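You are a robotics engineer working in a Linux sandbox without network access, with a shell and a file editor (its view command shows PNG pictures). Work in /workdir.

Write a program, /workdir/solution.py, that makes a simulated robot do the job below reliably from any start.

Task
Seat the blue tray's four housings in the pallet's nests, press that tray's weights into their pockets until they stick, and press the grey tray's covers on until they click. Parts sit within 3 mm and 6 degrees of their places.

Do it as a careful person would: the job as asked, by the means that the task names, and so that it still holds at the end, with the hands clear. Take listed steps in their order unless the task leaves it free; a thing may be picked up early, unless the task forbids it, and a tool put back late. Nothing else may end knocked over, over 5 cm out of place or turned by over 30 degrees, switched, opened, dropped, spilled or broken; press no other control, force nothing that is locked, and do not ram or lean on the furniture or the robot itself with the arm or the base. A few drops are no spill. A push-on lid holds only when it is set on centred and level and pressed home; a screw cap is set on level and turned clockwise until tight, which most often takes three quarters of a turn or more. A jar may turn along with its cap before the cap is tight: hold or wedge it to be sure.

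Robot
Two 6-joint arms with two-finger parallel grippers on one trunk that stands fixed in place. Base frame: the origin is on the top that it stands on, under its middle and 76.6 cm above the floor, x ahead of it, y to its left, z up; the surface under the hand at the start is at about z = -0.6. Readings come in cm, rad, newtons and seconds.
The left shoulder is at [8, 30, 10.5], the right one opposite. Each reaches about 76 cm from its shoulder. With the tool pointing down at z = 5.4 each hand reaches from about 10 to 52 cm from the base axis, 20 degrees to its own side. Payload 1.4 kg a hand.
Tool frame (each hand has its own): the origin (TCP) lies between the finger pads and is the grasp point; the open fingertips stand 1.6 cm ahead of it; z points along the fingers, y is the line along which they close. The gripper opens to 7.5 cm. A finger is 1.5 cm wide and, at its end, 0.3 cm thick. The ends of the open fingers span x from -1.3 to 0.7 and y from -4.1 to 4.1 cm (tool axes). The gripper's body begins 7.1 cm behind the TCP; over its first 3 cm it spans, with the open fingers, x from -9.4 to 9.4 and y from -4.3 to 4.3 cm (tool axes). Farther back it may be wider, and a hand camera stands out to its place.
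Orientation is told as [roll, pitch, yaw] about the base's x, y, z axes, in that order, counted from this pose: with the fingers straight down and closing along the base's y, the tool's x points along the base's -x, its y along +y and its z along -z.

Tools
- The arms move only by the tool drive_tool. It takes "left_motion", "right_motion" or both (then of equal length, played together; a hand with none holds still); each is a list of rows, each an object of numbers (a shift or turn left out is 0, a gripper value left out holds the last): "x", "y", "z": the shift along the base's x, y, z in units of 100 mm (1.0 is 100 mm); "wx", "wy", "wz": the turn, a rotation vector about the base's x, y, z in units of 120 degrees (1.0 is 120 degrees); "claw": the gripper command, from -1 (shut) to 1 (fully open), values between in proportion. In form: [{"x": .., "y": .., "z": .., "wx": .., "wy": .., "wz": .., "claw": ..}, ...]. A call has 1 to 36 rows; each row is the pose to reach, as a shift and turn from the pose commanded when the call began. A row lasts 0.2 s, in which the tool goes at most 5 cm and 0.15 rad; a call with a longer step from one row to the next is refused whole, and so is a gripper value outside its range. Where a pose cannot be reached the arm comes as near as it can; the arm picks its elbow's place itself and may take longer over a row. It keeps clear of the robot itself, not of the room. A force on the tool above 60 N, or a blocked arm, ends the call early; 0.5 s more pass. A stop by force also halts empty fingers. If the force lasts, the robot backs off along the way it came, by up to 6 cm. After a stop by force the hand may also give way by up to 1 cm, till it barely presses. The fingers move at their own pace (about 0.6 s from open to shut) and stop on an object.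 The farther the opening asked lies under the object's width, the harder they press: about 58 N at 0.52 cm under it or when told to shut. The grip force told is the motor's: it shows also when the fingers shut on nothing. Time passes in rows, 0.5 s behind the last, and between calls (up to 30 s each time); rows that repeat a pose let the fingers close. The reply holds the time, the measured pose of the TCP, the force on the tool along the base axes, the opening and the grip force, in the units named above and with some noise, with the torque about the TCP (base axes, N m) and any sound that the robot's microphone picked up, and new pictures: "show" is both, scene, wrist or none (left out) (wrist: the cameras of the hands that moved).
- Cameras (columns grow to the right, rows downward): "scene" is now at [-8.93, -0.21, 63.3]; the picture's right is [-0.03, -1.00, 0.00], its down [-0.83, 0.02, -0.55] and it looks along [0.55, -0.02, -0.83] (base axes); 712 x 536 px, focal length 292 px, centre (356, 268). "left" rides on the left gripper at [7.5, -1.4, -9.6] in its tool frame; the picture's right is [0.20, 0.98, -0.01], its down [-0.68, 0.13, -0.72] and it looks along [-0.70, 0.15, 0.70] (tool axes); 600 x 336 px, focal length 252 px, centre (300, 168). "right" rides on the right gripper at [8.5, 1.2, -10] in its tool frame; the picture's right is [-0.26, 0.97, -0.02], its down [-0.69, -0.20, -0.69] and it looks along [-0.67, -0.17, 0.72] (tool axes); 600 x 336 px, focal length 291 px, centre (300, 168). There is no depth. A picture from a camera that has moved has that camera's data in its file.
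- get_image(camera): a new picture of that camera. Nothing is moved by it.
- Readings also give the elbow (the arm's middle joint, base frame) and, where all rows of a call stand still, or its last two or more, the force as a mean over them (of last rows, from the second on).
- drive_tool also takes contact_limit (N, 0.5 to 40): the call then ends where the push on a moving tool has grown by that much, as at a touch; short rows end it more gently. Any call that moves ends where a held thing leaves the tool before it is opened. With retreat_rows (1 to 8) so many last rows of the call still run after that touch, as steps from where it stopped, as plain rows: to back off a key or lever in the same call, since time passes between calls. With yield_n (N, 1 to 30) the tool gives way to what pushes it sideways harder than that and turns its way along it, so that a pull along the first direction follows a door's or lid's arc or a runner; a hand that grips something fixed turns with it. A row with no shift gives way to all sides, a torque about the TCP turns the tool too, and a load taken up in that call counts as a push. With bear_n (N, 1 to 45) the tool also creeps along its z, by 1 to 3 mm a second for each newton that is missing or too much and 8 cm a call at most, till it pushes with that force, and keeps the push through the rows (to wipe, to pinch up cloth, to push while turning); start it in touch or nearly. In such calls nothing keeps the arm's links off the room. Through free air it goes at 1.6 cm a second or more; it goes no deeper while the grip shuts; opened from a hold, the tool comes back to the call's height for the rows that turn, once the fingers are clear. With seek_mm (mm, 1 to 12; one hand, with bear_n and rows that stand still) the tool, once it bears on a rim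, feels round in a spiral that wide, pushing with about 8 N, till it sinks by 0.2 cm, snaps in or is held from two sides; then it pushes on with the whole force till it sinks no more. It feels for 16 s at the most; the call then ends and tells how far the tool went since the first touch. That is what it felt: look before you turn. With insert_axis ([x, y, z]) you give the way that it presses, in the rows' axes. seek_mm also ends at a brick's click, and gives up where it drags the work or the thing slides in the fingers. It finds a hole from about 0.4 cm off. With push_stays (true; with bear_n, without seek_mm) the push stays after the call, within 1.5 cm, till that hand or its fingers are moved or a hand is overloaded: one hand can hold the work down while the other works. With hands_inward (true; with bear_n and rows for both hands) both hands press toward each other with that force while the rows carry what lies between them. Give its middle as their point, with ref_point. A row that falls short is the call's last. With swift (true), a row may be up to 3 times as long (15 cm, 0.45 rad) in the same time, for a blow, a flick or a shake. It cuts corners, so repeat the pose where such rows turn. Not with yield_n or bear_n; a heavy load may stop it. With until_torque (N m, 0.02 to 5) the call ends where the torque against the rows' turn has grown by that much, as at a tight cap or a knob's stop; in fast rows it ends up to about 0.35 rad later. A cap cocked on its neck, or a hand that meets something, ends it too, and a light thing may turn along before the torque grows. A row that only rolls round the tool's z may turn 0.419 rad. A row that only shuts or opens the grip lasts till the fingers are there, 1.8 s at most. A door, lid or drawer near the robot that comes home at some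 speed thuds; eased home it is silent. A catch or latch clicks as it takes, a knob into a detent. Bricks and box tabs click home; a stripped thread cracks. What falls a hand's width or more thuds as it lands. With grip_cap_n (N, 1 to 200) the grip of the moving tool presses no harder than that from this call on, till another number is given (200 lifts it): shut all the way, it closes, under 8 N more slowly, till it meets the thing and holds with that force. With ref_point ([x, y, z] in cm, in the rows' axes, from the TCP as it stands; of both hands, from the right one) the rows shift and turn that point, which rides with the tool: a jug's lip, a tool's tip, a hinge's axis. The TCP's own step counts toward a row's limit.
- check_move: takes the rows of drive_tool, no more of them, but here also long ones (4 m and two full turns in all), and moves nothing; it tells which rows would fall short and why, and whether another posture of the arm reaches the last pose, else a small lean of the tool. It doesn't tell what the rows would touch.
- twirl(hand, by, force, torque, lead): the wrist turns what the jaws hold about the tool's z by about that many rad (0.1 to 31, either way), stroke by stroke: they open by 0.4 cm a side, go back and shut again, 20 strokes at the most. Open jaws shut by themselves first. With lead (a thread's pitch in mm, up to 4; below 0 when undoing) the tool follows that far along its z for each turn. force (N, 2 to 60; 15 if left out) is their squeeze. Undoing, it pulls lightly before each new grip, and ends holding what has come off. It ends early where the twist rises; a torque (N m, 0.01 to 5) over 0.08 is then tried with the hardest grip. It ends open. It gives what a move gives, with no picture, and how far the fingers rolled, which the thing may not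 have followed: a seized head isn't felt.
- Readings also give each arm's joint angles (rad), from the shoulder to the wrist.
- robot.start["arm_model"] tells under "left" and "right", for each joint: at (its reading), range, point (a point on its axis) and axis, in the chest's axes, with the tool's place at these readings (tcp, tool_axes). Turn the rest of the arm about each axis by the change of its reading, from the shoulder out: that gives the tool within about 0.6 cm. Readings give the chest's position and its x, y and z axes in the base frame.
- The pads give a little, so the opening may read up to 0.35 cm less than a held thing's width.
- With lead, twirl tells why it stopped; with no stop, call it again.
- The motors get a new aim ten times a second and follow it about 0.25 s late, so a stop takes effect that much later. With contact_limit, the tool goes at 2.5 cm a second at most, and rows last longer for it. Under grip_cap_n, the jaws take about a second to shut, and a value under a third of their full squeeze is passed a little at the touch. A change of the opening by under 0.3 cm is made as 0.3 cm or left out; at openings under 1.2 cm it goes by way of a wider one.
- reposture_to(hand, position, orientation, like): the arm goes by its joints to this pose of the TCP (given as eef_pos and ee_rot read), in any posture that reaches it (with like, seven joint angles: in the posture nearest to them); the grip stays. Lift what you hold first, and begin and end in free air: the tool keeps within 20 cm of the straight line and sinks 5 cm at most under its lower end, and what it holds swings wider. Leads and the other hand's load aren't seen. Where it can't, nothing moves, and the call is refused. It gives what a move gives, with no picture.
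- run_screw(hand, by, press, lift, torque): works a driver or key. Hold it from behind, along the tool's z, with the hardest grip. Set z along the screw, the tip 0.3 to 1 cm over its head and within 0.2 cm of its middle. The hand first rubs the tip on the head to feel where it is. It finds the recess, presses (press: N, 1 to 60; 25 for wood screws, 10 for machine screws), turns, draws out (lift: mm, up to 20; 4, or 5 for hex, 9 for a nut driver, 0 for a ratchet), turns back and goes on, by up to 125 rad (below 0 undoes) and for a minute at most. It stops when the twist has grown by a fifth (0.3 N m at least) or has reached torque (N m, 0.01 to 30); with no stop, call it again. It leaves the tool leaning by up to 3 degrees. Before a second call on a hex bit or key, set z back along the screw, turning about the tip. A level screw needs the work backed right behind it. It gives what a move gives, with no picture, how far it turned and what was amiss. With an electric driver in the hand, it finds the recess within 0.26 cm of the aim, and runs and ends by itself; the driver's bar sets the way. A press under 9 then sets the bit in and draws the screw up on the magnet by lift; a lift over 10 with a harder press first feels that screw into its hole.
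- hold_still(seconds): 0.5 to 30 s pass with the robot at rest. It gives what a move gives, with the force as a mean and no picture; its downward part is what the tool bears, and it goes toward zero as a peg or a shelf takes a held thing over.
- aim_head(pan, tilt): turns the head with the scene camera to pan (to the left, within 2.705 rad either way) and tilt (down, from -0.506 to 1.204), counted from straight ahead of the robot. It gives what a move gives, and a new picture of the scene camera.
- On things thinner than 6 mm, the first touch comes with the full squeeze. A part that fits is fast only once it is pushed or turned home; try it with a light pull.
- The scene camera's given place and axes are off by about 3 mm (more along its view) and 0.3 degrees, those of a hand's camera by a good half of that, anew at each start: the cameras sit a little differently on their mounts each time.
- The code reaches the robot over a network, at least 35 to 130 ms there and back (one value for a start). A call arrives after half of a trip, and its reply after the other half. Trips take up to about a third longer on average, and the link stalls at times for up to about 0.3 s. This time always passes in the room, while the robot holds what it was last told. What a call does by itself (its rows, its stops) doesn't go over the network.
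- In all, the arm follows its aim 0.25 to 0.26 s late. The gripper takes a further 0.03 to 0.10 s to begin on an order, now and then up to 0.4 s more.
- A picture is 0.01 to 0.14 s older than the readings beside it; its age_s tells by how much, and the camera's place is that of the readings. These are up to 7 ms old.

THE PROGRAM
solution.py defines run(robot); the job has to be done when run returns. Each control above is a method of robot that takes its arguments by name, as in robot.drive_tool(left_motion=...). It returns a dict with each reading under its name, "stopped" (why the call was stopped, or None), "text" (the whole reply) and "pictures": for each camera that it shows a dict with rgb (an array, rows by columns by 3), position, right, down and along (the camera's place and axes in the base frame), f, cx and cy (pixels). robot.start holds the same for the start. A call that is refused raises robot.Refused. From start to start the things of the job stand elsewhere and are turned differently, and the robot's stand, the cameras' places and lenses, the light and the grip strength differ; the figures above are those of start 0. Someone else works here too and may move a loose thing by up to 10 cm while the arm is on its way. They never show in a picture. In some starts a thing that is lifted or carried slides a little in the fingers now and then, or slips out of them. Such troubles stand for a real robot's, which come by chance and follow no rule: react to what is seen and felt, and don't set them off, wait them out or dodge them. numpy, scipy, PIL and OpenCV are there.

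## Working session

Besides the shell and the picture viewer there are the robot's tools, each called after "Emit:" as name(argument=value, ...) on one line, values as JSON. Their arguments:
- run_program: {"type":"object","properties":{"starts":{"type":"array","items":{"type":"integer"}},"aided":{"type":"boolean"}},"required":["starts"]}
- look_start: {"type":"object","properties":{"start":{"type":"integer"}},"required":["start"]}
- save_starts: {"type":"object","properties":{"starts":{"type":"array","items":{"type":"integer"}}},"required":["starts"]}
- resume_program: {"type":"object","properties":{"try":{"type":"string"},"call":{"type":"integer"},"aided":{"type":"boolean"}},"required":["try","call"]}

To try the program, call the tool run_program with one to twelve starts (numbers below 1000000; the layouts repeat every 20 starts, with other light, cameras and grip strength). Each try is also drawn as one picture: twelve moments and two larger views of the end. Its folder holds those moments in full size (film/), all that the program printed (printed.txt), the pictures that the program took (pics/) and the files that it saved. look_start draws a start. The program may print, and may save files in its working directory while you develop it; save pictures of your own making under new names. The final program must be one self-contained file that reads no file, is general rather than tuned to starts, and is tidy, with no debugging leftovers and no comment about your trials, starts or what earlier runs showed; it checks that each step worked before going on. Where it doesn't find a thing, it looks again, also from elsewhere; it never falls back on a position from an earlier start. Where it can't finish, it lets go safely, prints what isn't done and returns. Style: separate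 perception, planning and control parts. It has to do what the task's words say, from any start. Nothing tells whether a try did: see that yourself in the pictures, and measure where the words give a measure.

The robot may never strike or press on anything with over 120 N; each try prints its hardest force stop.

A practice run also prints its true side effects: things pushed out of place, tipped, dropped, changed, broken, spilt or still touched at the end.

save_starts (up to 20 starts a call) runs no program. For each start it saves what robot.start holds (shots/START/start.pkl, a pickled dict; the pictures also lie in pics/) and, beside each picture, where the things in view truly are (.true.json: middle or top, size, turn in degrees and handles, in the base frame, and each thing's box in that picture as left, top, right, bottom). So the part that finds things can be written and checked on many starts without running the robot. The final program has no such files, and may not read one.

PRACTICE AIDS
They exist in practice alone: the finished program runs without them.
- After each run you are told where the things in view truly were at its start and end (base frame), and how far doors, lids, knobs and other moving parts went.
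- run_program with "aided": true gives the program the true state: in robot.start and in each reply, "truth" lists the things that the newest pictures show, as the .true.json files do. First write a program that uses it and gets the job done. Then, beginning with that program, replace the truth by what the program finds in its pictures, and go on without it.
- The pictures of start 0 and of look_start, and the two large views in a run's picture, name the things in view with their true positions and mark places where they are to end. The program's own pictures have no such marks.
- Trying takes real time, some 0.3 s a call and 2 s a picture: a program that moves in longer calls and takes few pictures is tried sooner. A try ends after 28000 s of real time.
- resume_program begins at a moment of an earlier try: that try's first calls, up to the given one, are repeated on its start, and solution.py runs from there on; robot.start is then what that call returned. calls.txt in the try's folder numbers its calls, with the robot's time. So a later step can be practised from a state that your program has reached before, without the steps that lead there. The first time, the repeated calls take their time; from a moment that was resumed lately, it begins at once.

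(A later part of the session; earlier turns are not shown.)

```bash
cd /workdir && cat src/e_planning.py
```

```text
# =============================================================================
# Planning: grasps, pairings and routes
# =============================================================================

FINGERS_DOWN = np.diag([-1.0, 1.0, -1.0])
HALF_TURNS = level((0, 0, 0), np.array([0, np.pi]))
NO_WAY = 1000.0
LEANS = (0, 6, -6, 12, -12, 18, -18, 24, -24)
# How far the gripper's body and its camera (points in the tool frame) have to stay from a shoulder.
SHOULDER_CLEARANCES = (((0, 0, -8), 13.0), ((8.5, 0, -10), 11.0))


def tool_pose(tip, yaw, lean=0):
    """The tool with its fingertips at a point, turned about the vertical and leaning about its closing line."""
    return frame(tip, rot(UP * yaw * DEG) @ rot([0, -lean * DEG, 0]) @ FINGERS_DOWN) @ frame(-FINGERTIP)


@dataclass
class Grasp:
    pose: np.ndarray            # of the tool, in the part's frame
    width: float                # as read, with the pads squeezed
    opening: float              # on the way in and out
    cost: float


def grasps_from(options):
    return [Grasp(tool_pose(tip, yaw, lean), width, opening, cost + 0.3 * (lean / 10) ** 2)
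            for tip, yaw, width, opening, cost in options for lean in LEANS]


GRASPS = {
    HOUSING: grasps_from([((0, y, -1.5), yaw, 0.34, 2.2, 0) for y in (-4.1, 4.1) for yaw in (0, 180)]),
    WEIGHT: grasps_from([((x, 0, -0.38), yaw, 2.1, 3.1, 2.5 * abs(x)) for x in (0, -1.1, 1.1) for yaw in (0, 180)]
                        + [((0, 0, -0.38), yaw, 4.3, 5.3, 2) for yaw in (90, -90)]),
    ON_EDGE: grasps_from([((x, 0, -1.1), yaw, 0.4, 2.2, abs(x)) for x in (0, -1.1, 1.1) for yaw in (0, 180)]),
    ON_END: grasps_from([((0, 0, -0.9), yaw, 0.4, 1.6, 0) for yaw in (0, 180)]),
    COVER: grasps_from([((0, 0, 0.25), yaw, 2.15, 3.2, 0) for yaw in range(0, 360, 15)]),
}
PRESSES = grasps_from([((0, 0, 0), yaw, 0, 0, 0) for yaw in range(0, 360, 15)])


@dataclass
class Seat:
    """A place for a part: its final one in the pallet or a housing, or a spot to put it down on the way."""
    parent: Located
    anchor: np.ndarray

    @property
    def final(self):
        return isinstance(self.parent, Thing)

    @property
    def pose(self):
        return self.parent.pose @ self.anchor

    def offset(self, part):
        """How a part lies against this seat: sideways and upward in cm, tilt and turn in degrees."""
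        local = inv(self.pose) @ part.pose
        turn = (yaw_of(local) / DEG + 90) % 180 - 90
        return np.array([norm(origin(local) * FLAT), local[2, 3], tilt_of(local) / DEG, abs(turn)])


def in_the_way(thing, shape, pose):
    """Whether, seen from above, a thing overlaps a part of that shape at that pose."""
    a, b, _ = shape.slices[0]
    footprint = np.concatenate([oval(k * a, k * b, 0, count=24).points for k in (0.2, 0.5, 0.75, 1)])
    return thing.shape.contains(apply(inv(thing.pose) @ pose, footprint) * FLAT - 5 * UP, 0.3).any()


def in_steps(poses, step):
    """The way through the poses, without the first, in steps that one row can make."""
    way = []
    for a, b in zip(poses, poses[1:]):
        shift, turn = origin(b) - origin(a), rotvec(b @ inv(a))
        count = int(max(norm(shift) / step, norm(turn) / 0.14)) + 1
        shares = np.arange(1, count + 1)[:, None] / count
        way.extend(frame(origin(a) + shares * shift, rot(shares * turn) @ a[:3, :3]))
    return way


def within_reach(chain, poses):
    """The poses, each leaning outward as far as the wrist's range asks for."""
    for _ in range(12):
        joints, margin = chain.inverse(poses)
        excess = np.where(margin > -1, np.clip(joints[:, 3] - chain.high[3] + 0.035, 0, 0.2), 0.2)
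        if excess.max() < 0.01:
            break
        axes = unit(np.cross(origin(poses) - chain.points[0], UP))
        poses = frame(origin(poses), rot(axes * 0.55 * excess[:, None]) @ poses[:, :3, :3])
    return poses


class Planner:
    RELAY_COST, FAR_HAND_COST, FAILED_HAND_COST = 4.0, 1.0, 2.0
    TRIES = 7                   # for one part

    def __init__(self, world):
        self.world = world
        self.leaflet = None
        self.cleared = []       # spots on the trays from which a part has gone
        self.tried = defaultdict(list)      # the hands that have gone for each part
        self.failed = defaultdict(list)     # the tool poses at which the fingers have missed it

    def fouls(self, poses, margin=1.5):
        """For each tool pose, by how much the hand would come too near a shoulder or the leaflet."""
        excess = np.zeros(len(poses))
        for tool in self.world.tools.values():
            shoulders = tool.chain.shoulder_toward(origin(poses))
            for point, clearance in SHOULDER_CLEARANCES:
                excess += np.maximum(clearance - norm(origin(poses @ frame(point)) - shoulders), 0)
        if self.leaflet is None:
            return excess
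        points = apply(inv(self.leaflet) @ poses, hand_hull())
        before = points @ unit(np.cross(LEAFLET_RISE, (0, 1, 0)))
        beside = abs(points[..., 1] + LEAFLET_WIDTH / 2) - LEAFLET_WIDTH / 2
        return excess + np.maximum(margin - np.maximum(before, beside).min(-1), 0)

    def crowding(self, poses, openings, ignored):
        """For each tool pose, how much of the gripper would lie in or close to other things (0 to 1)."""
        points = apply(poses, np.array([finger_backs(opening) + UNDERSIDE for opening in openings]))
        hits = np.zeros(len(poses))
        for thing in self.world.things:
            if thing not in ignored:
                local = apply(inv(thing.pose), points)
                hits += np.mean([thing.shape.contains(local, gap).any(-1) for gap in (-0.5, -0.2, 0, 0.2)], axis=0)
        return hits

    def costs(self, tool, place, grasps, ignored):
        """How awkward each grasp is on a part at that place."""
        poses = place @ np.array([grasp.pose for grasp in grasps])
        joints, margin = tool.joints_for(shifted(poses, UP))
        cost = (np.maximum(0.2 - margin, 0) * 10) ** 2 + 0.2 * joints[:, 5] ** 2
        cost += (np.maximum(1.15 - joints[:, 2], 0) / 0.3) ** 2 + 0.35 * (tilt_of(poses) / (10 * DEG)) ** 2
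        cost += 8 * self.crowding(poses, [grasp.opening for grasp in grasps], ignored) + 3 * self.fouls(poses) ** 2
        return np.where(margin > 0.03, cost, NO_WAY)

    def taking_costs(self, tool, shape, pose, part):
        grasps = GRASPS[shape]
        cost = self.costs(tool, pose, grasps, [part]) + [grasp.cost for grasp in grasps]
        for failed in self.failed[part]:
            change = untwist(inv(failed) @ pose @ np.array([grasp.pose for grasp in grasps]))
            cost += 4 * np.exp(-norm(change / np.repeat([1.0, 0.7], 3)) ** 2)
        return cost

    def putting_costs(self, tool, shape, seat, parts):
        return np.array([self.costs(tool, seat.pose @ turn, GRASPS[shape], parts) for turn in HALF_TURNS])

    def best_grasp(self, tool, part, seat):
        """The cost of the best way for a tool to bring a part to a seat, its grasp, and the seat turned to suit."""
        cost = self.taking_costs(tool, part.shape, part.pose, part) + self.putting_costs(tool, part.shape, seat, [part])
        turn, best = np.unravel_index(cost.argmin(), cost.shape)
        return cost.min(), GRASPS[part.shape][best], Seat(seat.parent, seat.anchor @ HALF_TURNS[turn])

    def best_press(self, tool, place, part):
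        """The tool pose, against a part, with which it is best pressed on at that place."""
        poses = np.array([press.pose for press in PRESSES])
        cost = self.costs(tool, place, PRESSES, [part]) + [press.cost for press in PRESSES]
        cost += 3 * norm(rotvec(inv(tool.pose) @ place @ poses))
        return poses[cost.argmin()]

    def free_spots(self, shape):
        """Where a part can be put down on the way. An upright weight is put down aslant, so that it lies down."""
        slant = frame(axes=rot([25 * DEG if shape in UPRIGHT else 0, 0, 0]))
        spots = [Seat(self.world.table, level(place + shape.foot * UP, yaw * DEG) @ slant)
                 for place in self.cleared for yaw in (-45, 0, 45, 90)]
        lying = [thing for thing in self.world.things if not isinstance(thing.parent, Tool)]
        return [spot for spot in spots if not any(in_the_way(thing, shape, spot.pose) for thing in lying)]

    def best_spot(self, tool, part):
        """Where a tool can best put down the part that it holds; None if nowhere."""
        grasp = [Grasp(inv(part.pose) @ tool.pose, tool.opening, tool.opening + 1, 0)]
        spots = [Seat(spot.parent, spot.anchor @ turn) for spot in self.free_spots(part.shape) for turn in HALF_TURNS]
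        cost = [self.costs(tool, spot.pose, grasp, [part])[0] + apart(spot.pose, part.pose) / 20 for spot in spots]
        return spots[np.argmin(cost)] if spots and min(cost) < NO_WAY else None

    def note_taking(self, part):
        if part.parent is self.world.table and part.kind is not WEIGHT and not part.strayed:
            self.cleared.append(origin(inv(self.world.table.pose) @ part.pose) - part.shape.foot * UP)

    def loose_parts(self):
        return [thing for thing in self.world.things if thing.kind in PARTS and not thing.fast]

    def open_seats(self, shape):
        """The seats that are ready for a part of that shape."""
        def has(seat, kind):
            return any(part.fast and apart(part.pose, seat.pose) < 3 for part in self.world.all(kind))

        height = SEAT_HEIGHT[shape] * UP
        if shape is HOUSING:
            seats = [Seat(self.world.pallet, frame(nest + height)) for nest in NESTS]
        else:
            seats = [Seat(housing, frame(height)) for housing in self.world.all(HOUSING) if housing.fast]
        given_up = [part for part in self.loose_parts() if len(self.tried[part]) >= self.TRIES]
        return [seat for seat in seats if not has(seat, shape) and (shape is not COVER or has(seat, WEIGHT))
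                and not any(in_the_way(part, HOUSING, seat.pose) for part in given_up)]

    def next_move(self):
        """The hand, part and seat of the move to make now, or None. Housings go before weights before covers."""
        for shape in (HOUSING, *UPRIGHT, WEIGHT, COVER):
            parts = [part for part in self.loose_parts() if part.shape is shape and len(self.tried[part]) < self.TRIES]
            seats = self.free_spots(shape) if shape in UPRIGHT else self.open_seats(shape)
            move = parts and seats and self.first_move(shape, parts, seats)
            if move:
                hand, part, _ = move
                self.tried[part].append(hand)
                return move
        return None

    def first_move(self, shape, parts, seats):
        """Pairs parts with seats, directly or by way of a spot where they change hands, and picks a pair."""
        hands, tools = zip(*self.world.tools.items())
        spots = self.free_spots(shape)
        sources = [(part.pose, part) for part in parts] + [(spot.pose, None) for spot in spots]
        taking = np.array([[self.taking_costs(tool, shape, *source) for source in sources] for tool in tools])
        putting = np.array([[self.putting_costs(tool, shape, seat, parts).min(0) for seat in seats + spots]
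                            for tool in tools])
        by_hand = (taking[:, :, None] + putting[:, None]).min(-1)
        by_hand[hands.index("left" if shape is COVER else "right")] += self.FAR_HAND_COST
        for i, part in enumerate(parts):
            for hand in self.tried[part][1:]:
                by_hand[hands.index(hand), i] += self.FAILED_HAND_COST
        single, p, s = by_hand.min(0), len(parts), len(seats)
        relayed = single[:p, s:, None] + single[None, p:, :s] + self.RELAY_COST
        ways = np.concatenate([single[:p, None, :s], relayed], 1)
        lengths = np.array([[apart(part.pose, seat.pose) for seat in seats] for part in parts])
        urgency = [[50 + 10 * part.pose[2, 3] if self.tried[part] or part.strayed else 0] for part in parts]
        cost = ways.min(1) - 100 * (lengths < 5) - urgency
        pairs = [pair for pair in zip(*linear_sum_assignment(cost + (lengths / 50) ** 2)) if cost[pair] < NO_WAY / 2]
        if not pairs:
            return None
        stock = frame(np.mean([origin(part.pose) for part in parts], axis=0))
        i, j = min(pairs, key=lambda pair: cost[pair] - 0.3 * apart(stock, seats[pair[1]].pose))
        way = ways[i, :, j].argmin()
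        goal = s + way - 1 if way else j
        return hands[by_hand[:, i, goal].argmin()], parts[i], (seats + spots)[goal]

    def places_to_search(self):
        """Where a hand's camera should look for what the overview doesn't show: all along the work area."""
        world = self.world
        middle = origin(world.pallet.pose) if world.pallet in world.things else WORK_AREA
        return [world.ground(middle + (x, y, 0)) for x, y in ((0, 0), (0, -26), (0, 26), (14, 26))]

    def viewpoint(self, camera, place, distance, turn):
        """A tool pose, turned by so many degrees from the arm, at which its camera has a place in clear view."""
        tool = camera.parent
        x, y, _ = place - tool.chain.points[0]
        in_view = origin(inv(tool.pose) @ camera.pose @ frame(distance * unit(np.array([0, -0.25, 1]))))
        pose = tool_pose(place, np.arctan2(y, x) / DEG + turn)
        for _ in range(3):
            pose = within_reach(tool.chain, (frame(place, pose[:3, :3]) @ frame(-in_view))[None])[0]
        shifts = np.array([(x, 0, 0.3 * abs(x)) for x in range(-12, 13)])
        poses = shifted(pose, shifts)
        cost = 10 * self.fouls(poses) + norm(shifts) + NO_WAY * (tool.joints_for(poses)[1] < -0.1)
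        return poses[cost.argmin()]

    def outlook(self, camera, goal, thing):
        """A tool pose over the goal or a little beside it, from which its camera sees a thing past the load."""
        tool = camera.parent
        shifts = np.concatenate([circle(0, 1), circle(3, 8), circle(6, 12), circle(9, 12)])
        poses = shifted(goal, shifts + max(self.safe_height(tool, goal) - goal[2, 3], 0) * UP)
        shown = [len(self.world.visible_outline(camera, thing, pose @ inv(tool.pose)) or ()) for pose in poses]
        cost = norm(shifts) - np.minimum(shown, 80) / 4
        return poses[np.argmin(cost + 10 * self.fouls(poses, margin=3) + NO_WAY * (tool.joints_for(poses)[1] < -0.1))]

    def safe_height(self, tool, goal):
        """How high the tool has to go between here and the goal to pass over everything with its load."""
        load = self.world.held_by(tool)
        hanging = max([FINGERTIP[2]] + [tool.pose[2, 3] - thing.pose[2, 3] + thing.shape.foot + thing.slant
                                        for thing in load])
        width = max([2.0] + [apart(tool.pose, thing.pose) + thing.shape.slices[0][0] for thing in load])
        way = frame(np.linspace(origin(tool.pose), origin(goal), 20))
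        tops = [thing.pose[2, 3] + thing.shape.top + thing.slant for thing in self.world.things
                if thing not in load and apart(way, thing.pose).min() < width + 10]
        return max(tops + [self.world.table.pose[2, 3] + PALLET.foot]) + hanging + 1.3

    def route(self, tool, goal, height):
        """The tool's readings on a way up to a height, round the arm's base and down to the goal."""
        chain, ends = tool.chain, np.array([tool.pose, goal])
        lifts = np.maximum(height - ends[:, 2, 3], 0)[:, None] * UP
        ends = within_reach(chain, np.array([tool.reading, tool.reading_for(goal)]))
        tops = within_reach(chain, shifted(ends, lifts))
        joints = chain.inverse(tops)[0]
        count = int(max(apart(*tops) / 3.2, norm(rotvec(inv(tops[0]) @ tops[1])) / 0.125,
                        abs(joints[1] - joints[0]).max() / 0.18)) + 2
        shares = np.linspace(0, 1, count)[:, None]
        axes = chain.forward(joints[0] + shares * (joints[1] - joints[0]))[0][:, :3, :3]
        x, y, z = (origin(tops) - chain.points[0]).T
        polar = np.c_[np.hypot(x, y), np.arctan2(y, x), z]
        radius, angle, z = (polar[0] + shares * (polar[1] - polar[0])).T
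        arcs = []
        for inward in np.linspace(0, min(9, 0.35 * apart(*tops)), 4):
            nearer = radius - inward * np.minimum(1, 1.5 * np.sin(np.pi * shares[:, 0]))
            arcs.append(frame(np.c_[nearer * np.cos(angle), nearer * np.sin(angle), z] + chain.points[0], axes))
        arc = min(arcs, key=lambda poses: norm(self.fouls(poses @ inv(tool.reading) @ tool.pose, margin=6)))
        return [ends[0], *within_reach(chain, arc), ends[1]]
```

View /workdir/v/ends.png

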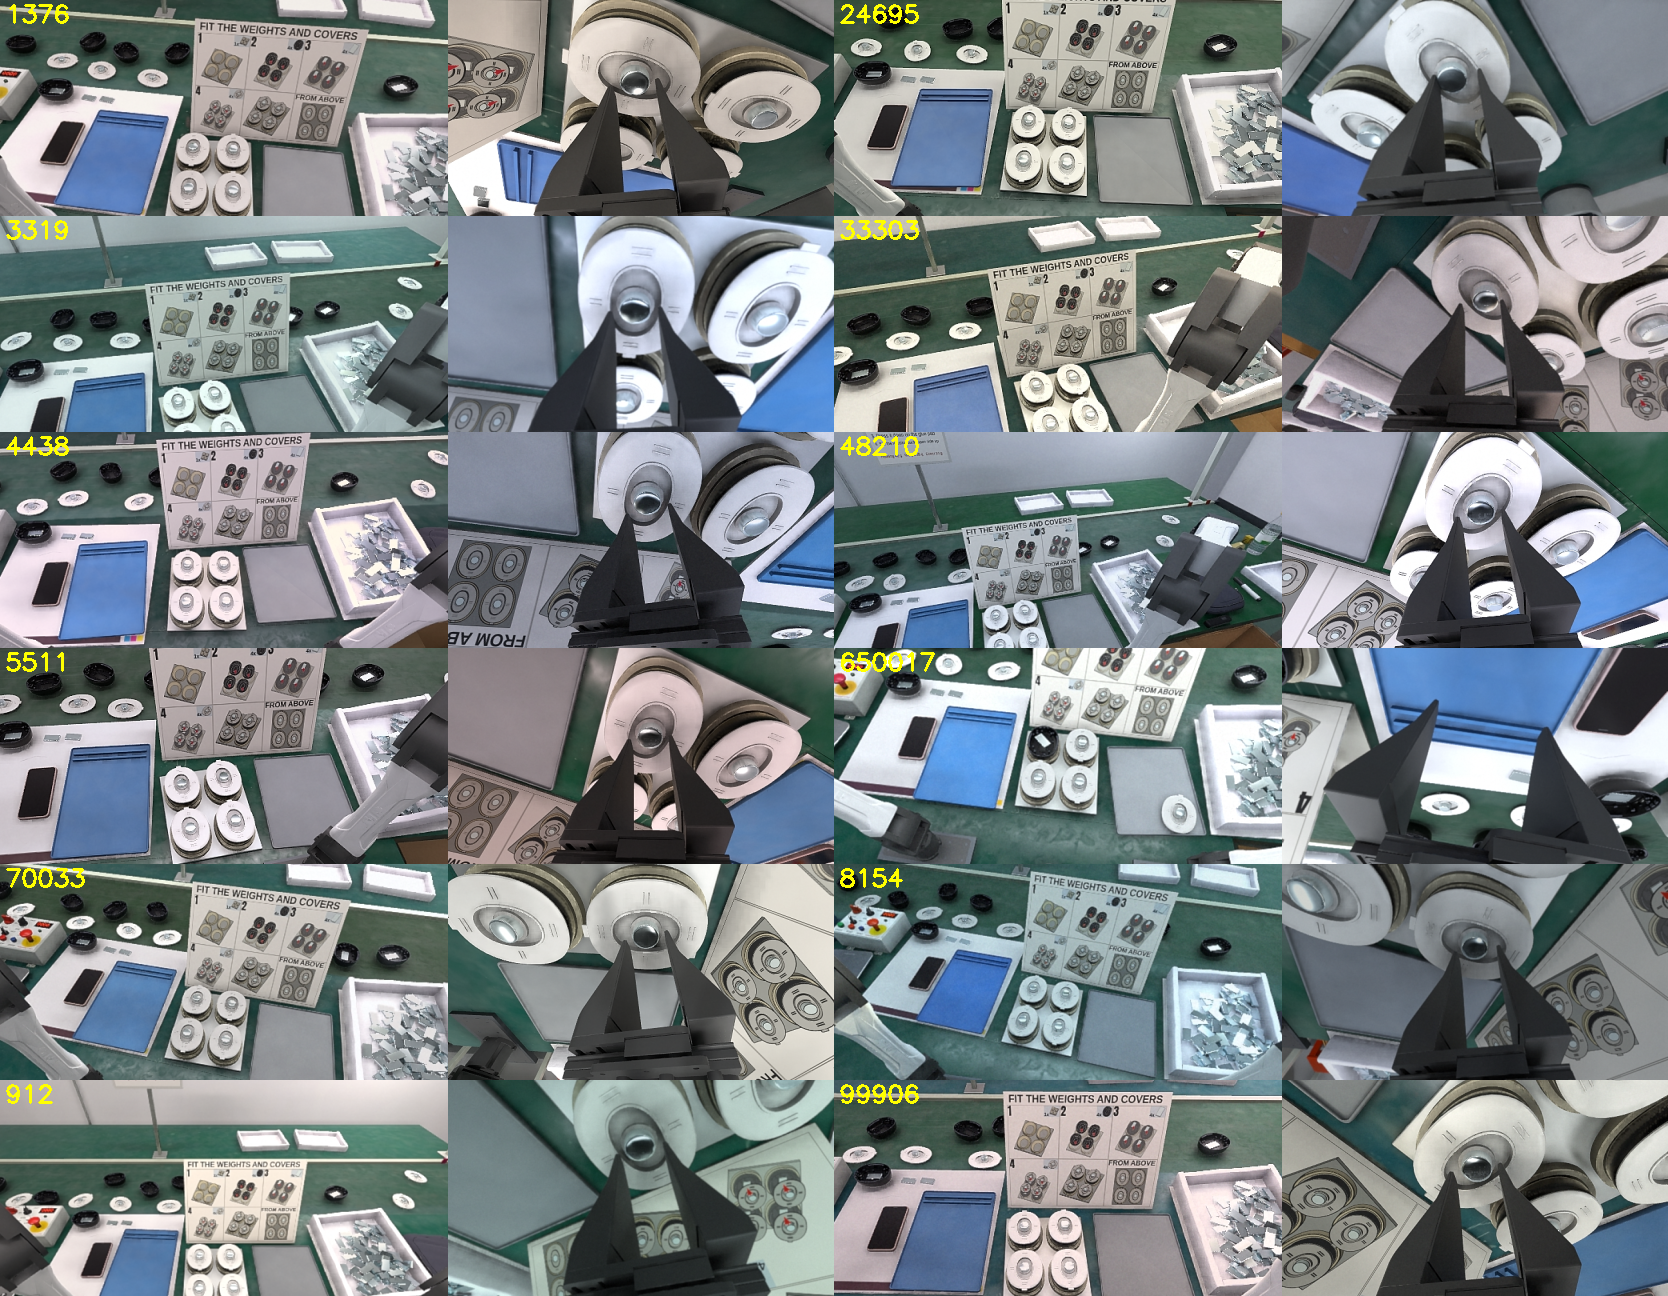

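```bash
cd /workdir && ls runs/032_start650017 && ls runs/032_start650017/pics | grep png | tr '\n' ' ' && head -5 runs/032_start650017/calls.txt && cat dev/pm.py && cat dev/p27.py
```

```text
calls.txt
film
film.png
pics
printed.txt
solution.py
000_left.png 000_right.png 000_scene.png 004_scene.png 008_scene.png 011_right.png 013_right.png 016_right.png 021_left.png 023_left.png 026_left.png 028_left.png 032_left.png 038_left.png 041_left.png 043_left.png 050_left.png 053_left.png 057_left.png 063_left.png 066_left.png 069_left.png 076_left.png 079_left.png 082_left.png 091_left.png 094_left.png 097_left.png 104_left.png 106_left.png 110_left.png 114_left.png 117_left.png 120_left.png 127_left.png 129_left.png 132_left.png 136_left.png 138_left.png 143_left.png 148_left.png 156_left.png 164_left.png 166_left.png 168_left.png 174_left.png 176_left.png 181_left.png 188_left.png 196_left.png 198_left.png 201_left.png 208_left.png 210_left.png 220_left.png 227_left.png 240_left.png 244_right.png 247_right.png 251_right.png 253_right.png 258_right.png 260_right.png 266_right.png 275_right.png 278_left.png 287_left.png 305_left.png 307_left.png 309_left.png 310_left.png 311_left.png 312_left.png 319_left.png 321_left.png 324_scene.png 326_left.png 328_left.png 330_left.png 333_left.png 335_left.png 337_left.png 341_right.png 343_right.png 345_right.png 349_left.png 351_left.png 353_left.png 356_left.png 358_left.png 360_left.png 364_right.png 366_right.png 368_right.png 372_scene.png 374_left.png 376_left.png 378_left.png 380_left.png 382_left.png 384_left.png 388_right.png 391_left.png 393_left.png 395_left.png 403_left.png 421_left.png 423_left.png 425_left.png 426_left.png 427_left.png 428_left.png 434_left.png 438_right.png 440_right.png 444_right.png 446_right.png 450_right.png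 458_right.png 469_right.png 472_right.png 474_right.png 480_right.png 482_right.png 486_right.png 489_right.png 497_right.png 502_right.png 514_right.png 516_right.png 518_right.png 522_right.png 524_right.png 528_right.png 530_right.png 532_right.png 543_right.png 545_scene.png 548_scene.png 550_left.png 553_right.png 556_left.png 558_left.png 1 3.2 s drive_tool
2 6.4 s drive_tool
3 6.5 s get_image
4 16.1 s drive_tool
5 18.5 s drive_tool
import sys,glob,cv2,numpy as np
d=sys.argv[1]; ims=[]
for n in sys.argv[2].split(','):
    p=glob.glob(f'{d}/pics/{int(n):03d}_*.png')[0]; im=cv2.imread(p)
    if 'scene' in p: im=cv2.resize(im[170:338,200:500],(600,336),interpolation=cv2.INTER_CUBIC)
    im=(255*(im/255)**.75).astype(np.uint8); cv2.putText(im,n,(5,22),0,.8,(0,255,255),2); ims.append(im)
while len(ims)%3: ims.append(ims[0]*0)
cv2.imwrite('v/a.png',np.vstack([np.hstack(ims[i:i+3]) for i in range(0,len(ims),3)]))
# rebuilds calibrated views from the pictures of try 027_start100279
import glob,json,pickle
exec(open('/workdir/dev/replay.py').read().split("if __name__")[0])
d='/workdir/runs/027_start100279'
def pic(n):
    p=glob.glob(f'{d}/pics/{n:03d}_*.png')[0]; D=json.load(open(p[:-3]+'json')); D['rgb']=cv2.imread(p)[...,::-1].copy(); return p.split('_')[-1][:-4],D
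st=pickle.load(open('/workdir/runs/028_start100279/log.pkl','rb'))[0][2]; pickle.dump(st,open('/workdir/dev/st100279.pkl','wb'))
class R: start=st
J=Job(R); W=J.world
def take(n,opening=7.5):
    c,D=pic(n); cam=W.cameras[c]
    if cam.parent: cam.parent.read(Picture(D).told@inv(cam.anchor),opening)
    cam.take(D); return cam
cam=take(4); W.observe(cam,{}); W.search(cam); print(len(W.things))
for n in (7,9,12,16,18,21):
    cam=take(n); W.measure_fingers(cam); print(n,*map(len,W.observe(cam,{})))
for h,s in zip(W.all(HOUSING),J.planner.open_seats(HOUSING)): h.put(s.parent,s.pose,HOME[HOUSING],True)
ws=W.all(WEIGHT); W.lose(ws[-1])
for w,s in zip(ws,sorted(J.planner.open_seats(WEIGHT),key=lambda s:-apart(s.pose,frame((38,-15,0))))[:3]): w.put(s.parent,s.pose,HOME[WEIGHT],True)
sc=take(297); W.observe(sc,{}); out=[]
for tri in ((299,301,303),(306,308,310),(312,314,317),(320,322,325),(328,330,332),(336,338,340)):
    V=[];P=[]
    for n in tri:
        cam=take(n); print(n,*map(len,W.observe(cam,{})),end='; '); V.append((n,pic(n)[0],cam.pose,cam.picture.blocked)); P.append(pic(n)[1])
    last=np.mean([origin(v[2]@frame(26*unit(np.array([0,-.25,1])))) for v in V],axis=0); print(last)
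    V.append((297,'scene',sc.pose,sc.picture.blocked)); P.append(pic(297)[1])
    out.append(dict(shape='weight',name=f'027:{tri[0]}',last=last,views=V,pics=P,things=[(t.shape.name,t.pose) for t in W.things],table=W.table.pose,first=pic(4)[1],earlier=[],target=dict(centre=[42.6,12.3,1.3],yaw=-175,tilt=90)))
pickle.dump(out,open('/workdir/dev/set27.pkl','wb'))
```

```bash
cd /workdir && cat src/c_vision.py && cat src/b_shapes.py
```

```text
# =============================================================================
# Perception: edges in one picture
# =============================================================================

class Picture:
    """A camera picture, with the means to find edges of a given kind in it."""
    DIRECTIONS = 16

    def __init__(self, data):
        self.rgb = cv2.GaussianBlur(np.asarray(data["rgb"], np.float32), (0, 0), 0.6)
        self.size = np.array(self.rgb.shape[1::-1])
        self.focal = data["f"]
        self.centre = np.array([data["cx"], data["cy"]]) - 0.5
        self.told = frame(data["position"], orthonormal([data["right"], data["down"], data["along"]]).T)
        self.blocked = np.zeros(self.rgb.shape[:2], np.uint8)
        self._gaps = {}

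    def pixels(self, points):
        return points[..., :2] / np.maximum(points[..., 2:], 0.5) * self.focal + self.centre

    def at(self, image, pixels):
        where = np.clip(pixels + 0.5, 0, self.size - 1).astype(int)
        return image[where[..., 1], where[..., 0]]

    def shows(self, pixels):
        return ((pixels > 3) & (pixels < self.size - 4)).all(-1) & (self.at(self.blocked, pixels) == 0)

    def block_out(self, blocks):
        self.blocked[:] = 0
        for corners in self.pixels(blocks):
            cv2.fillConvexPoly(self.blocked, cv2.convexHull(np.round(corners).astype(np.int32)), 1)
        self.blocked = cv2.dilate(self.blocked, np.ones((9, 9), np.uint8))

    def trace(self, pose, outline):
        """An outline's pixels, their outward normals, and how they shift with a twist of its pose."""
        points = apply(pose, outline.points)
        depth = np.maximum(points[:, 2], 0.5)
        slope = np.zeros((len(points), 2, 3))
        slope[:, 0, 0] = slope[:, 1, 1] = self.focal / depth
        slope[:, :, 2] = -points[:, :2] * (self.focal / depth ** 2)[:, None]
        slope = slope @ pose[:3, :3]
        normals = unit((slope @ outline.tangents[..., None])[..., 0])[:, ::-1] * [-1, 1]
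        turning = np.cross(outline.points[:, None], slope)
        return self.pixels(points), normals, np.concatenate([slope, turning], 2)

    def edge_gaps(self, pixels, normals, cues):
        """How far each pixel lies from an edge of its direction and kind."""
        turns = np.arctan2(normals[..., 1], normals[..., 0]) / (2 * np.pi)
        direction = np.round(turns * self.DIRECTIONS).astype(int) % self.DIRECTIONS
        x, y = np.moveaxis(np.clip(pixels + 0.5, 0, self.size - 1).astype(int), -1, 0)
        where = (direction * self.size[1] + y) * self.size[0] + x
        gaps = np.empty(where.shape, np.float32)
        for cue in set(map(tuple, cues)):
            if cue not in self._gaps:
                self._gaps[cue] = np.array(list(self._gap_maps(np.array(cue))), np.float16).ravel()
            which = (cues == cue).all(1)
            gaps[..., which] = self._gaps[cue][where[..., which]]
        return gaps

    def _gap_maps(self, cue):
        smooth = cv2.GaussianBlur(self.rgb, (0, 0), 0.7)
        light, warmth = smooth.mean(2), smooth[..., 0] - smooth[..., 2]
        edges = []
        for channel, kind in ((light, DARK + BAND), (-light, LIGHT), (warmth, COOL), (-warmth, WARM)):
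            if cue @ kind:
                gx, gy = (cv2.Sobel(channel, cv2.CV_32F, *way) / (light + 40) * 1250 for way in ((1, 0), (0, 1)))
                found = np.nonzero(cv2.Canny(gx.astype(np.int16), gy.astype(np.int16), 120, 200, L2gradient=True))
                edges.append((*found, np.arctan2(gy[found], gx[found])))
        rows, columns, angles = map(np.concatenate, zip(*edges))
        for direction in np.arange(self.DIRECTIONS) * 2 * np.pi / self.DIRECTIONS:
            alike = np.cos(angles - direction) > 0.88
            free = np.ones(light.shape, np.uint8)
            free[rows[alike], columns[alike]] = 0
            yield cv2.distanceTransform(free, cv2.DIST_L2, 3)

    def nearest_edges(self, pixels, normals, cues, widths, reach):
        """The offset along each normal to the likeliest edge of its kind, and that edge's strength."""
        offsets = np.arange(-reach - 0.5, reach + 0.6, 0.5)

        def colours(beyond):
            grid = pixels[:, None] + (offsets + np.reshape(beyond, (-1, 1)))[..., None] * normals[:, None]
            along = normals[:, None, ::-1] * [1, -1]
            return np.mean([cv2.remap(self.rgb, (grid + k * along).astype(np.float32), None, cv2.INTER_CUBIC,
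                                      borderMode=cv2.BORDER_REPLICATE) for k in (-1.5, 0, 1.5)], axis=0)

        if cues[0] @ BAND:
            response = band_response(lambda beyond: colours(beyond).mean(2), widths)
        else:
            response = step_response(colours(-0.5), colours(0.5), cues)
        before, here, after = response[:, :-2], response[:, 1:-1], response[:, 2:]
        offsets = offsets[1:-1]
        merit = ((here >= before) & (here > after)) * here / (here + 0.08) * np.exp(-0.5 * (offsets / reach) ** 2)
        best = np.arange(len(pixels)), merit.argmax(1)
        found = merit[best] > 0
        fine = 0.25 * (after - before)[best] / np.maximum((2 * here - before - after)[best], 1e-6)
        return offsets[best[1]] + fine * found, here[best] * found

    def balanced(self):
        """The colours without the camera's cast, with white at about 1."""
        colours = self.rgb.reshape(-1, 3)
        light = colours.mean(1)
        bright = (light >= np.percentile(light, 75)) & (colours.max(1) < 250)
        pale = colours[bright & (np.ptp(colours, axis=1) < 0.25 * light)]
        cast = np.median(pale / pale.mean(1, keepdims=True), axis=0) if len(pale) else 1
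        return self.rgb / cast / np.percentile(light, 97)


def step_response(inner, outer, cues):
    """Steps of shade and hue, weighted as in linear light, so that blur doesn't make bright things look larger."""
    def warmth(colours):
        return (colours[..., 0] - colours[..., 2]) / (colours.mean(2) + 40)

    inside, outside = inner.mean(2), outer.mean(2)
    middle = (inside.max(1) + inside.min(1))[:, None] / 2
    lighter, warmer = (outside - inside) / (middle + 40), warmth(outer) - warmth(inner)
    steps = norm(np.maximum(np.stack([lighter, -lighter, warmer, -warmer], 2), 0) * cues[:, None, :4])
    return steps * (np.maximum((inside + outside) / 2 + 10, 0) / (abs(middle) + 10)) ** 1.2


def band_response(light, widths):
    """Matches the two steps on either side of a grey band; the band's own shade is fitted, too."""
    half = widths / 2
    inside, outside = light(-half - 2), light(half + 2)
    inner_step, outer_step = light(0.5 - half) - light(-0.5 - half), light(half + 0.5) - light(half - 0.5)
    overlap = np.exp(-(widths[:, None] / 2) ** 2)
    scale = (inside.min(1) + outside.max(1))[:, None] / 2 + 50
    responses = []
    for shade in np.median(inside.min(1)) + np.geomspace(15, 120, 10):
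        rise, onward = np.maximum(shade - inside, 5), outside - shade
        size = np.sqrt(rise ** 2 + onward ** 2 + 2 * rise * onward * overlap + 1)
        responses.append(np.maximum(rise * inner_step + onward * outer_step, 0) / size / scale)
    return max(responses, key=lambda response: response.max(1).sum())


EDGE_NOISE = 0.9                # pixels; generous, as neighbouring points err alike


@dataclass
class Fit:
    pose: np.ndarray            # in the camera's frame
    covariance: np.ndarray
    support: float              # the share of the outline that lies on edges


def rough_twist(picture, outline, pose, covariance):
    """Searches the likely twists of a pose, ever more finely, for one that puts the outline on edges."""
    outline = outline.thinned(120)
    pixels, normals, slope = picture.trace(pose, outline)
    basis = np.linalg.cholesky(covariance)
    _, sizes, modes = np.linalg.svd((slope @ basis).reshape(-1, 6), full_matrices=False)
    basis, sizes = basis @ modes.T, sizes / np.sqrt(len(outline)) + 1e-6
    if sizes[0] < 0.7:
        return np.zeros(6)
    shifts = (slope @ basis).reshape(-1, 6).T
    chance = np.random.default_rng(0)
    trials = chance.normal(size=(int(np.clip(250 * sizes[0], 500, 5000)), 6))
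    trials *= np.where(sizes > 0.4 * sizes[0], 1.4, 0.8)
    for tolerance in np.geomspace(max(2.5, sizes[0] / 2), 2, 4 + int(2 * np.sqrt(sizes[0]))):
        moved = pixels + (trials @ shifts).reshape(len(trials), -1, 2)
        misses = np.minimum(picture.edge_gaps(moved, normals, outline.cues) / tolerance, 1)
        cost = np.where(picture.shows(moved), misses, 0.7).mean(1) + 0.004 * norm(trials) ** 2
        best = trials[np.argsort(cost)[:40]]
        scatter = chance.normal(size=(480, 6)) * np.minimum(0.6, 0.25 * tolerance / sizes)
        trials = np.r_[best, np.repeat(best, 12, 0) + scatter]
    return basis @ best[0]


def fit_outline(picture, outline, pose, covariance):
    """Fits an outline that is expected at a pose. A seventh unknown lets all its edges swell alike."""
    prior = np.linalg.inv(block_diag(covariance, 0.35 ** 2))
    change = np.r_[rough_twist(picture, outline, pose, covariance), 0]
    for reach, slack in ((3.5, 2.0), (3, 1.2), (2.5, 0.8), (2, 0.7)):
        pixels, normals, slope = picture.trace(pose @ twist(change[:6]), outline)
        across = np.c_[(normals[:, None] @ slope)[:, 0], np.ones(len(outline))]
        widths = BAND_WIDTH * abs((across[:, :3] * np.cross(outline.tangents, UP)).sum(1))
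        offsets, strengths = picture.nearest_edges(pixels, normals, outline.cues, widths, reach)
        offsets = offsets - change[6]
        shown = picture.shows(pixels)
        trust = shown * strengths ** 2 / (strengths ** 2 + 0.02 ** 2)
        step = np.zeros(7)
        for _ in range(4):
            weights = trust / (1 + ((offsets - across @ step) / slack) ** 2) ** 2 / EDGE_NOISE ** 2
            knowledge = across.T @ (across * weights[:, None]) + prior
            step = np.linalg.solve(knowledge, across.T @ (weights * offsets) - prior @ change)
        change = np.r_[untwist(twist(change[:6]) @ twist(step[:6])), change[6] + step[6]]
    on_edge = (abs(offsets - across @ step) < 1) & (trust > 0.4)
    support = on_edge.sum() / max(shown.sum(), 0.8 * len(outline))
    Fit.dev = change[6], outline, offsets - across @ step, weights  # DEV
    return Fit(pose @ twist(change[:6]), np.linalg.inv(knowledge)[:6, :6], support)


def colour_masks(picture):
    """For each shape, where the picture has its colour and where it has that of its tray."""
    colours = picture.balanced()
    red, green, blue = np.moveaxis(colours, 2, 0)
    light, chroma = colours.mean(2), np.ptp(colours, axis=2)
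    is_blue = (blue > 1.2 * green) & (blue > 1.4 * red) & (blue > 0.12)
    is_grey = chroma < 0.22 * light
    is_beige = (red > 1.05 * blue) & (red > 0.9 * green) & (light > 0.45)
    is_steel = (light > 0.28) & (chroma < 0.33 * light)
    return {PALLET: (is_beige, None), HOUSING: ((light < 0.3) & (chroma < 0.07), is_blue),
            WEIGHT: (is_steel, is_blue), ON_EDGE: (is_steel, None), ON_END: (is_steel, None),
            COVER: (is_grey & (light > 0.6), is_grey & (light > 0.15))}


class Clues:
    """What one picture, taken from a known pose, tells about where a thing of some shape may be."""

    def __init__(self, picture, lens, shape, outline):
        self.picture, self.view, self.shape, self.outline = picture, inv(lens), shape, outline
        self.own_colour, self.tray_colour = colour_masks(picture)[shape]
        self.explained = np.zeros_like(picture.blocked)

    def discount(self, points):
        """Leaves out the edges at these points, as they belong to a known thing."""
        for pixel in np.round(self.picture.pixels(apply(self.view, points))).astype(int).tolist():
            cv2.circle(self.explained, pixel, 4, 1, -1)

    def share(self, mask, poses, points):
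        """For each pose, the share of its points in view that fall on a mask."""
        pixels = self.picture.pixels(apply(self.view @ poses, points))
        shown = self.picture.shows(pixels)
        return (self.picture.at(mask, pixels) & shown).sum(-1) / np.maximum(shown.sum(-1), 0.6 * len(points))

    def coloured(self, places):
        return places[self.share(self.own_colour, frame(places), self.shape.face) > 0.55]

    def on_tray(self, places):
        """Those places with the tray's colour round them; a weight must have it on opposite sides."""
        a, b, _ = self.shape.slices[0]
        feet = frame(places - 0.6 * self.shape.foot * UP)
        around = self.share(self.tray_colour, feet, oval(a + 1.2, b + 1.2, 0, count=24).points)
        fitting = around > (0.5 if self.shape is COVER else 0.2)
        if self.shape is WEIGHT:
            ring = apply(self.view @ frame(places), oval(b + 0.7, b + 0.7, 0, count=24).points)
            hits = self.picture.at(self.tray_colour, self.picture.pixels(ring))
            fitting &= (hits[:, :12] & hits[:, 12:]).any(1)
        return places[fitting]

    def mismatch(self, poses, detail, tolerance, unseen):
        """For each pose, how far so many points of the outline lie from edges: 1 is beyond the tolerance."""
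        picture, outline, local = self.picture, self.outline.thinned(detail), self.view @ poses
        points = apply(local, outline.points)
        pixels = picture.pixels(points)
        normals = (picture.pixels(apply(local, outline.points + 0.1 * outline.tangents)) - pixels)[..., ::-1] * [-1, 1]
        reach = np.maximum(2, tolerance * picture.focal / points[..., 2])
        misses = np.minimum(picture.edge_gaps(pixels, normals, outline.cues) / reach, 1)
        eyes = origin(inv(local))[:, None]
        misses[~picture.shows(pixels) | (picture.at(self.explained, pixels) > 0) | (unit(eyes)[..., 2] < 0.3)] = unseen
        return np.average(misses, axis=1, weights=outline.shown_to(eyes))

    def sweep(self, places):
        """Tries many level poses at the places; yields those that match, the best first."""
        yaws = np.arange(-90, 90, 9) * DEG
        costs = np.array([self.mismatch(level(places, yaw), 110, 0.65, 0.8) for yaw in yaws])
        for _ in range(12):
            if costs.min(initial=1) > (0.7 if self.shape is PALLET else 0.52):
                return
            turn, best = np.unravel_index(costs.argmin(), costs.shape)
            yield level(places[best], yaws[turn])
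            costs[:, norm(places - places[best]) < 2] = 1


def hunt(all_clues, ground, taken):
    """The pose near a point on the table, level or not, that best suits several pictures, and its mismatch."""
    shape, chance, count = all_clues[0].shape, np.random.default_rng(0), 100_000
    length, width, _ = shape.slices[0]

    def rate(poses, detail, tolerance):
        edges = np.mean([clues.mismatch(poses, detail, tolerance, 0.65) for clues in all_clues], axis=0)
        colours = np.array([clues.share(clues.own_colour, poses, shape.face) for clues in all_clues])
        return (edges + 0.4 * np.maximum(0.8 - colours, 0).mean(0) + 0.15 * tilt_of(poses) ** 2
                + sum(norm(origin(poses - other)) < max(0.9 * width, 1) for other in taken))

    bearings = level(ground, chance.uniform(-np.pi, np.pi, count))
    spokes = np.c_[12 * chance.random(count) ** 0.7, np.zeros(count), shape.foot + 5 * chance.random(count)]
    poses = frame(origin(bearings @ frame(spokes)), rot(chance.normal(size=(count, 3)) * FLAT * 16 * DEG))
    poses = poses @ level((0, 0, 0), chance.uniform(-np.pi / 2, np.pi / 2, count))
    costs = np.concatenate([rate(some, 32, 1.0) for some in np.split(poses, 50)])
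    stride = 0.3 * np.array([1, 1, 1, 2.5 / length, 2.5 / length, 1.5 / length])
    for kept, tolerance in np.geomspace((600, 1.0), (25, 0.25), 24):
        steps = chance.normal(size=(12 * int(kept), 6)) * stride * tolerance
        steps[::12] = 0
        poses = np.repeat(poses[np.argsort(costs)[:int(kept)]], 12, 0) @ twist(steps)
        costs = rate(poses, 72, tolerance)
        best = np.arange(0, len(poses), 12) + costs.reshape(-1, 12).argmin(1)
        poses, costs = poses[best], costs[best]
    return poses[costs.argmin()], costs.min()


# =============================================================================
# Shapes of the parts and of the fingers
# =============================================================================

# What the inner side of an edge looks like against the outer side. BAND is the
# housing's rim: a narrow grey strip with black inside it.
DARK, LIGHT, COOL, WARM, BAND = np.eye(5)
BAND_WIDTH = 0.16
NEAR, ALL, FAR = 1, 0, -1
OVAL, SQUARE = 2.245, 12.0


@dataclass
class Outline:
    """Points on edges that run counter-clockwise, and from which side they show."""
    points: np.ndarray
    tangents: np.ndarray
    cues: np.ndarray
    sides: np.ndarray

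    def __len__(self):
        return len(self.points)

    def __getitem__(self, which):
        return Outline(*(field[which] for field in vars(self).values()))

    def moved(self, shift):
        return Outline(self.points + shift, self.tangents, self.cues, self.sides)

    def stretched(self, factors):
        return Outline(self.points * factors, unit(self.tangents * factors), self.cues, self.sides)

    def thinned(self, count):
        return self[np.unique(np.linspace(0, len(self) - 1, count).astype(int))]

    def shown_to(self, eye):
        facing = (np.cross(self.tangents, UP) * unit(eye - self.points)).sum(-1)
        return self.sides * (facing - 0.05) >= 0


def joined(*outlines):
    return Outline(*map(np.concatenate, zip(*(vars(each).values() for each in outlines))))


def oval(a, b, z, cue=DARK, side=ALL, count=80):
    angles = (np.arange(count) + 0.5) * 2 * np.pi / count
    spokes = np.c_[np.cos(angles), np.sin(angles)]
    points = spokes * [a, b] / np.linalg.norm(spokes, OVAL, axis=1, keepdims=True)
    points = np.c_[points, np.full(count, z)]
    tangents = unit(np.roll(points, -1, 0) - np.roll(points, 1, 0))
    return Outline(points, tangents, np.tile(cue, (count, 1)), np.full(count, side))


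def polyline(corners, step, cue, side=ALL):
    corners, pieces = np.array(corners, float), []
    for a, b in zip(corners, corners[1:]):
        count = max(3, round(norm(b - a) / step))
        pieces.append(Outline(np.linspace(a, b, count + 2)[1:-1], np.tile(unit(b - a), (count, 1)),
                              np.tile(cue, (count, 1)), np.full(count, side)))
    return joined(*pieces)


def oblong(a, b, z, step, cue, side=ALL):
    return polyline([(a, b, z), (-a, b, z), (-a, -b, z), (a, -b, z), (a, b, z)], step, cue, side)


def within(points, a, b, power=OVAL):
    return abs(points[..., 0] / a) ** power + abs(points[..., 1] / b) ** power < 1


@dataclass(eq=False)
class Shape:
    """A thing's form. Its origin lies in the middle of its main edge, x along its length."""
    name: str
    outline: Outline
    slices: list                # level sections (half length, half width, z), the widest first
    foot: float                 # how far it reaches below the origin
    top: float = 0.0            # and above it
    rest: float = 0.0           # the origin's usual height over the table
    hollow: float = 0.0         # how deep one can look into it
    power: float = OVAL
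    middles: tuple = ((0, 0, 0),)
    from_afar: Outline = None   # what shows of it when its fine edges don't
    astray: Outline = None      # and what shows of it on a ground of any colour

    @property
    def face(self):
        """Points on it that have its colour."""
        a, b, _ = self.slices[0]
        inner = 0.6 if self.power == SQUARE else 0.85
        return joined(*map(oval(inner * a, inner * b, 0, count=12).moved, self.middles)).points

    def outline_for(self, camera, astray=False):
        return astray and self.astray or not camera.parent and self.from_afar or self.outline

    def hides(self, points, eye, own):
        """Which of the points, its own or another thing's, it keeps from the eye (all in its own frame)."""
        hidden = np.zeros(len(points), bool)
        rays = (eye - points) / np.maximum(eye[2] - points[:, 2:], 1e-3)
        for middle in self.middles:
            ends = points - middle
            behind = np.any([(ends[:, 2] < z - (0.3 if own else 0))
                             & within(ends + rays * (z - ends[:, 2:]), a + 0.15, b + 0.15, self.power)
                             for a, b, z in self.slices], axis=0)
            in_hollow = ((ends[:, 2] > -self.hollow) & within(ends, 4.9, 3.85)
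                         & within(ends - rays * ends[:, 2:], 4.9, 3.85))
            hidden |= behind & ~in_hollow
        return hidden

    def contains(self, points, gap):
        """Which of the points lie in its body or within a gap of its sides."""
        (a, b, z), inside = self.slices[0], False
        for middle in self.middles:
            ends = points - middle
            in_hollow = (ends[..., 2] > -self.hollow) & within(ends, a - 0.5 - gap, b - 0.5 - gap)
            inside = inside | (within(ends, a + gap, b + gap, self.power) & (ends[..., 2] < z) & ~in_hollow)
        return inside


def upright_weight(length, height):
    """A weight that stands on a narrow face. Only the top one shows well, as its sides mirror the ground."""
    a, b = length / 2, 0.25
    edges = (([(a, b, 0), (-a, b, 0)], length / 18), ([(a, -0.6 * b, 0), (a, 0.6 * b, 0)], 0.03))
    outline = joined(*(polyline(side * np.array(ends), step, LIGHT + WARM) for ends, step in edges for side in (1, -1)))
    return Shape("weight", outline, [(a, b, 0)], foot=height, power=SQUARE)


NESTS = tuple((x, y, 0) for x in (-6.25, 6.25) for y in (-5.25, 5.25))
NEST = joined(oval(5.82, 4.76, -0.03, LIGHT + WARM, FAR, 48), oval(5.82, 4.76, -0.15, LIGHT + WARM, NEAR, 48),
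              oval(5.285, 4.23, 0, DARK, count=48), oval(3.845, 2.79, -1.365, COOL, count=48))
PALLET = Shape("pallet", joined(*map(NEST.moved, NESTS), oblong(12.58, 10.53, -1.44, 1.4, LIGHT)),
               [(5.85, 4.8, 0)], foot=2.55, rest=2.55, hollow=1.5, middles=NESTS)
HOUSING = Shape("housing", oval(5.222, 4.164, 0, BAND, count=120),
                [(5.3, 4.25, 0), (5.3, 4.25, -1.9), (4.4, 3.4, -3.0)], foot=3.6, rest=4.4, hollow=2.1,
                from_afar=joined(oval(5.2, 4.15, 0, DARK, FAR), oval(5.05, 4.0, -1.8, DARK, NEAR)))
WEIGHT = Shape("weight", joined(oblong(2.205, 1.105, 0, 0.22, LIGHT + WARM, FAR),
                                oblong(2.2, 1.1, -0.04, 0.22, LIGHT + WARM, NEAR)),
               [(2.2, 1.1, 0)], foot=0.5, rest=2.08, power=SQUARE,
               astray=oblong(1, 1, -0.03, 0.125, LIGHT + DARK + WARM).stretched((2.2, 1.1, 1)))
ON_EDGE, ON_END = UPRIGHT = upright_weight(4.4, 2.2), upright_weight(2.2, 4.4)
COVER = Shape("cover", joined(oval(5.32, 4.265, 0, LIGHT, FAR), oval(5.335, 4.28, -0.07, LIGHT, NEAR),
                              oval(2.96, 1.91, 0.23, DARK, count=48)),
              [(5.35, 4.3, 0.1), (5.1, 4.05, -0.85), (1.15, 1.15, 0.9)], foot=0.85, top=0.9, rest=1.21)

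# The leaflet stands behind the pallet and leans backward; its origin is its lower left corner.
LEAFLET_WIDTH, LEAFLET_RISE = 42.0, np.array([15.2, 0.0, 26.4])
LEAFLET = polyline([(0, 0, 0), (0, -LEAFLET_WIDTH, 0), LEAFLET_RISE - (0, LEAFLET_WIDTH, 0), LEAFLET_RISE, (0, 0, 0)],
                   1.0, LIGHT)

PARTS = (HOUSING, WEIGHT, COVER)
# The ways in which each part may come to rest after a fall.
STANCES = {HOUSING: (HOUSING,), WEIGHT: (WEIGHT, *UPRIGHT), COVER: (COVER,)}
# Where each part's origin belongs: over its nest's top, or over its housing's rim.
SEAT_HEIGHT = {HOUSING: 2.25, WEIGHT: -1.5, COVER: 0.25}

FULLY_OPEN = 7.5
FINGERTIP = np.array([0.05, 0.0, 1.55])
# A finger's sections in the tool frame: z, x from, x to, thickness.
FINGER_SECTIONS = ((1.55, -0.45, 0.65, 0.26), (-1.22, -2.9, 0.67, 0.74),
                   (-5.6, -4.0, 0.69, 2.56), (-7.5, -4.0, 0.69, 2.6))
# The corners of the gripper's rail and body that come down first when it leans.
UNDERSIDE = [*itertools.product((-9.4, -7, 7, 9.4), (-2.5, 2.5), [-6.5]),
             *itertools.product((-4.3, 4.3), (-6, 6), [-5])]


def open_fingers():
    """The outline that the fully open fingers show to the hand's camera."""
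    corners = np.array([(-3.0, 0.08, -1.35), (-0.45, 0.01, 1.51), (0.55, 0.02, 1.55), (0.65, 0.26, 1.55),
                        (0.667, 0.742, -1.22), (0.686, 2.557, -5.6)]) + [0, FULLY_OPEN / 2, 0]
    return joined(polyline(corners[::-1], 0.3, DARK), polyline(corners * [1, -1, 1], 0.3, DARK))


def finger_backs(opening):
    """Points along the outer edges of the fingers, from their tips upward."""
    sections = ((1.55, -0.45, 0.26), (0.2, -1.6, 0.5), (-1.2, -2.9, 0.75), (-3, -4, 1.5))
    return [(x, side * (opening / 2 + out), z) for side in (-1, 1) for z, far, out in sections for x in (far, 0.7)]


def hand_hull():
    """Points all over the hand above its fingers: its rail, body, camera and wrist."""
    boxes = (((-9.4, -7, 7, 9.4), (-2.5, 2.5), (-7, -10)), ((-4.3, 0, 4.3), (-6, -3, 3, 6), (-5.5, -9)),
             ((7, 11), (-3.5, 3.5), (-9, -13)), ((-4, 0, 4), (-4, 0, 4), (-13, -17, -21)))
    return np.array([point for box in boxes for point in itertools.product(*box)])


def gripper_blocks(opening):
    """The gripper as convex blocks, each given by its corners in the tool frame."""
    blocks = [list(itertools.product((-9.4, 0.3), (-4.6, 4.6), (-6.9, -9.0)))]
    for side in (-1, 1):
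        for pair in zip(FINGER_SECTIONS, FINGER_SECTIONS[1:]):
            blocks.append([(x, side * (opening / 2 + y), z)
                           for z, x0, x1, thick in pair for x in (x0, x1) for y in (0, thick)])
    return np.array(blocks)
```

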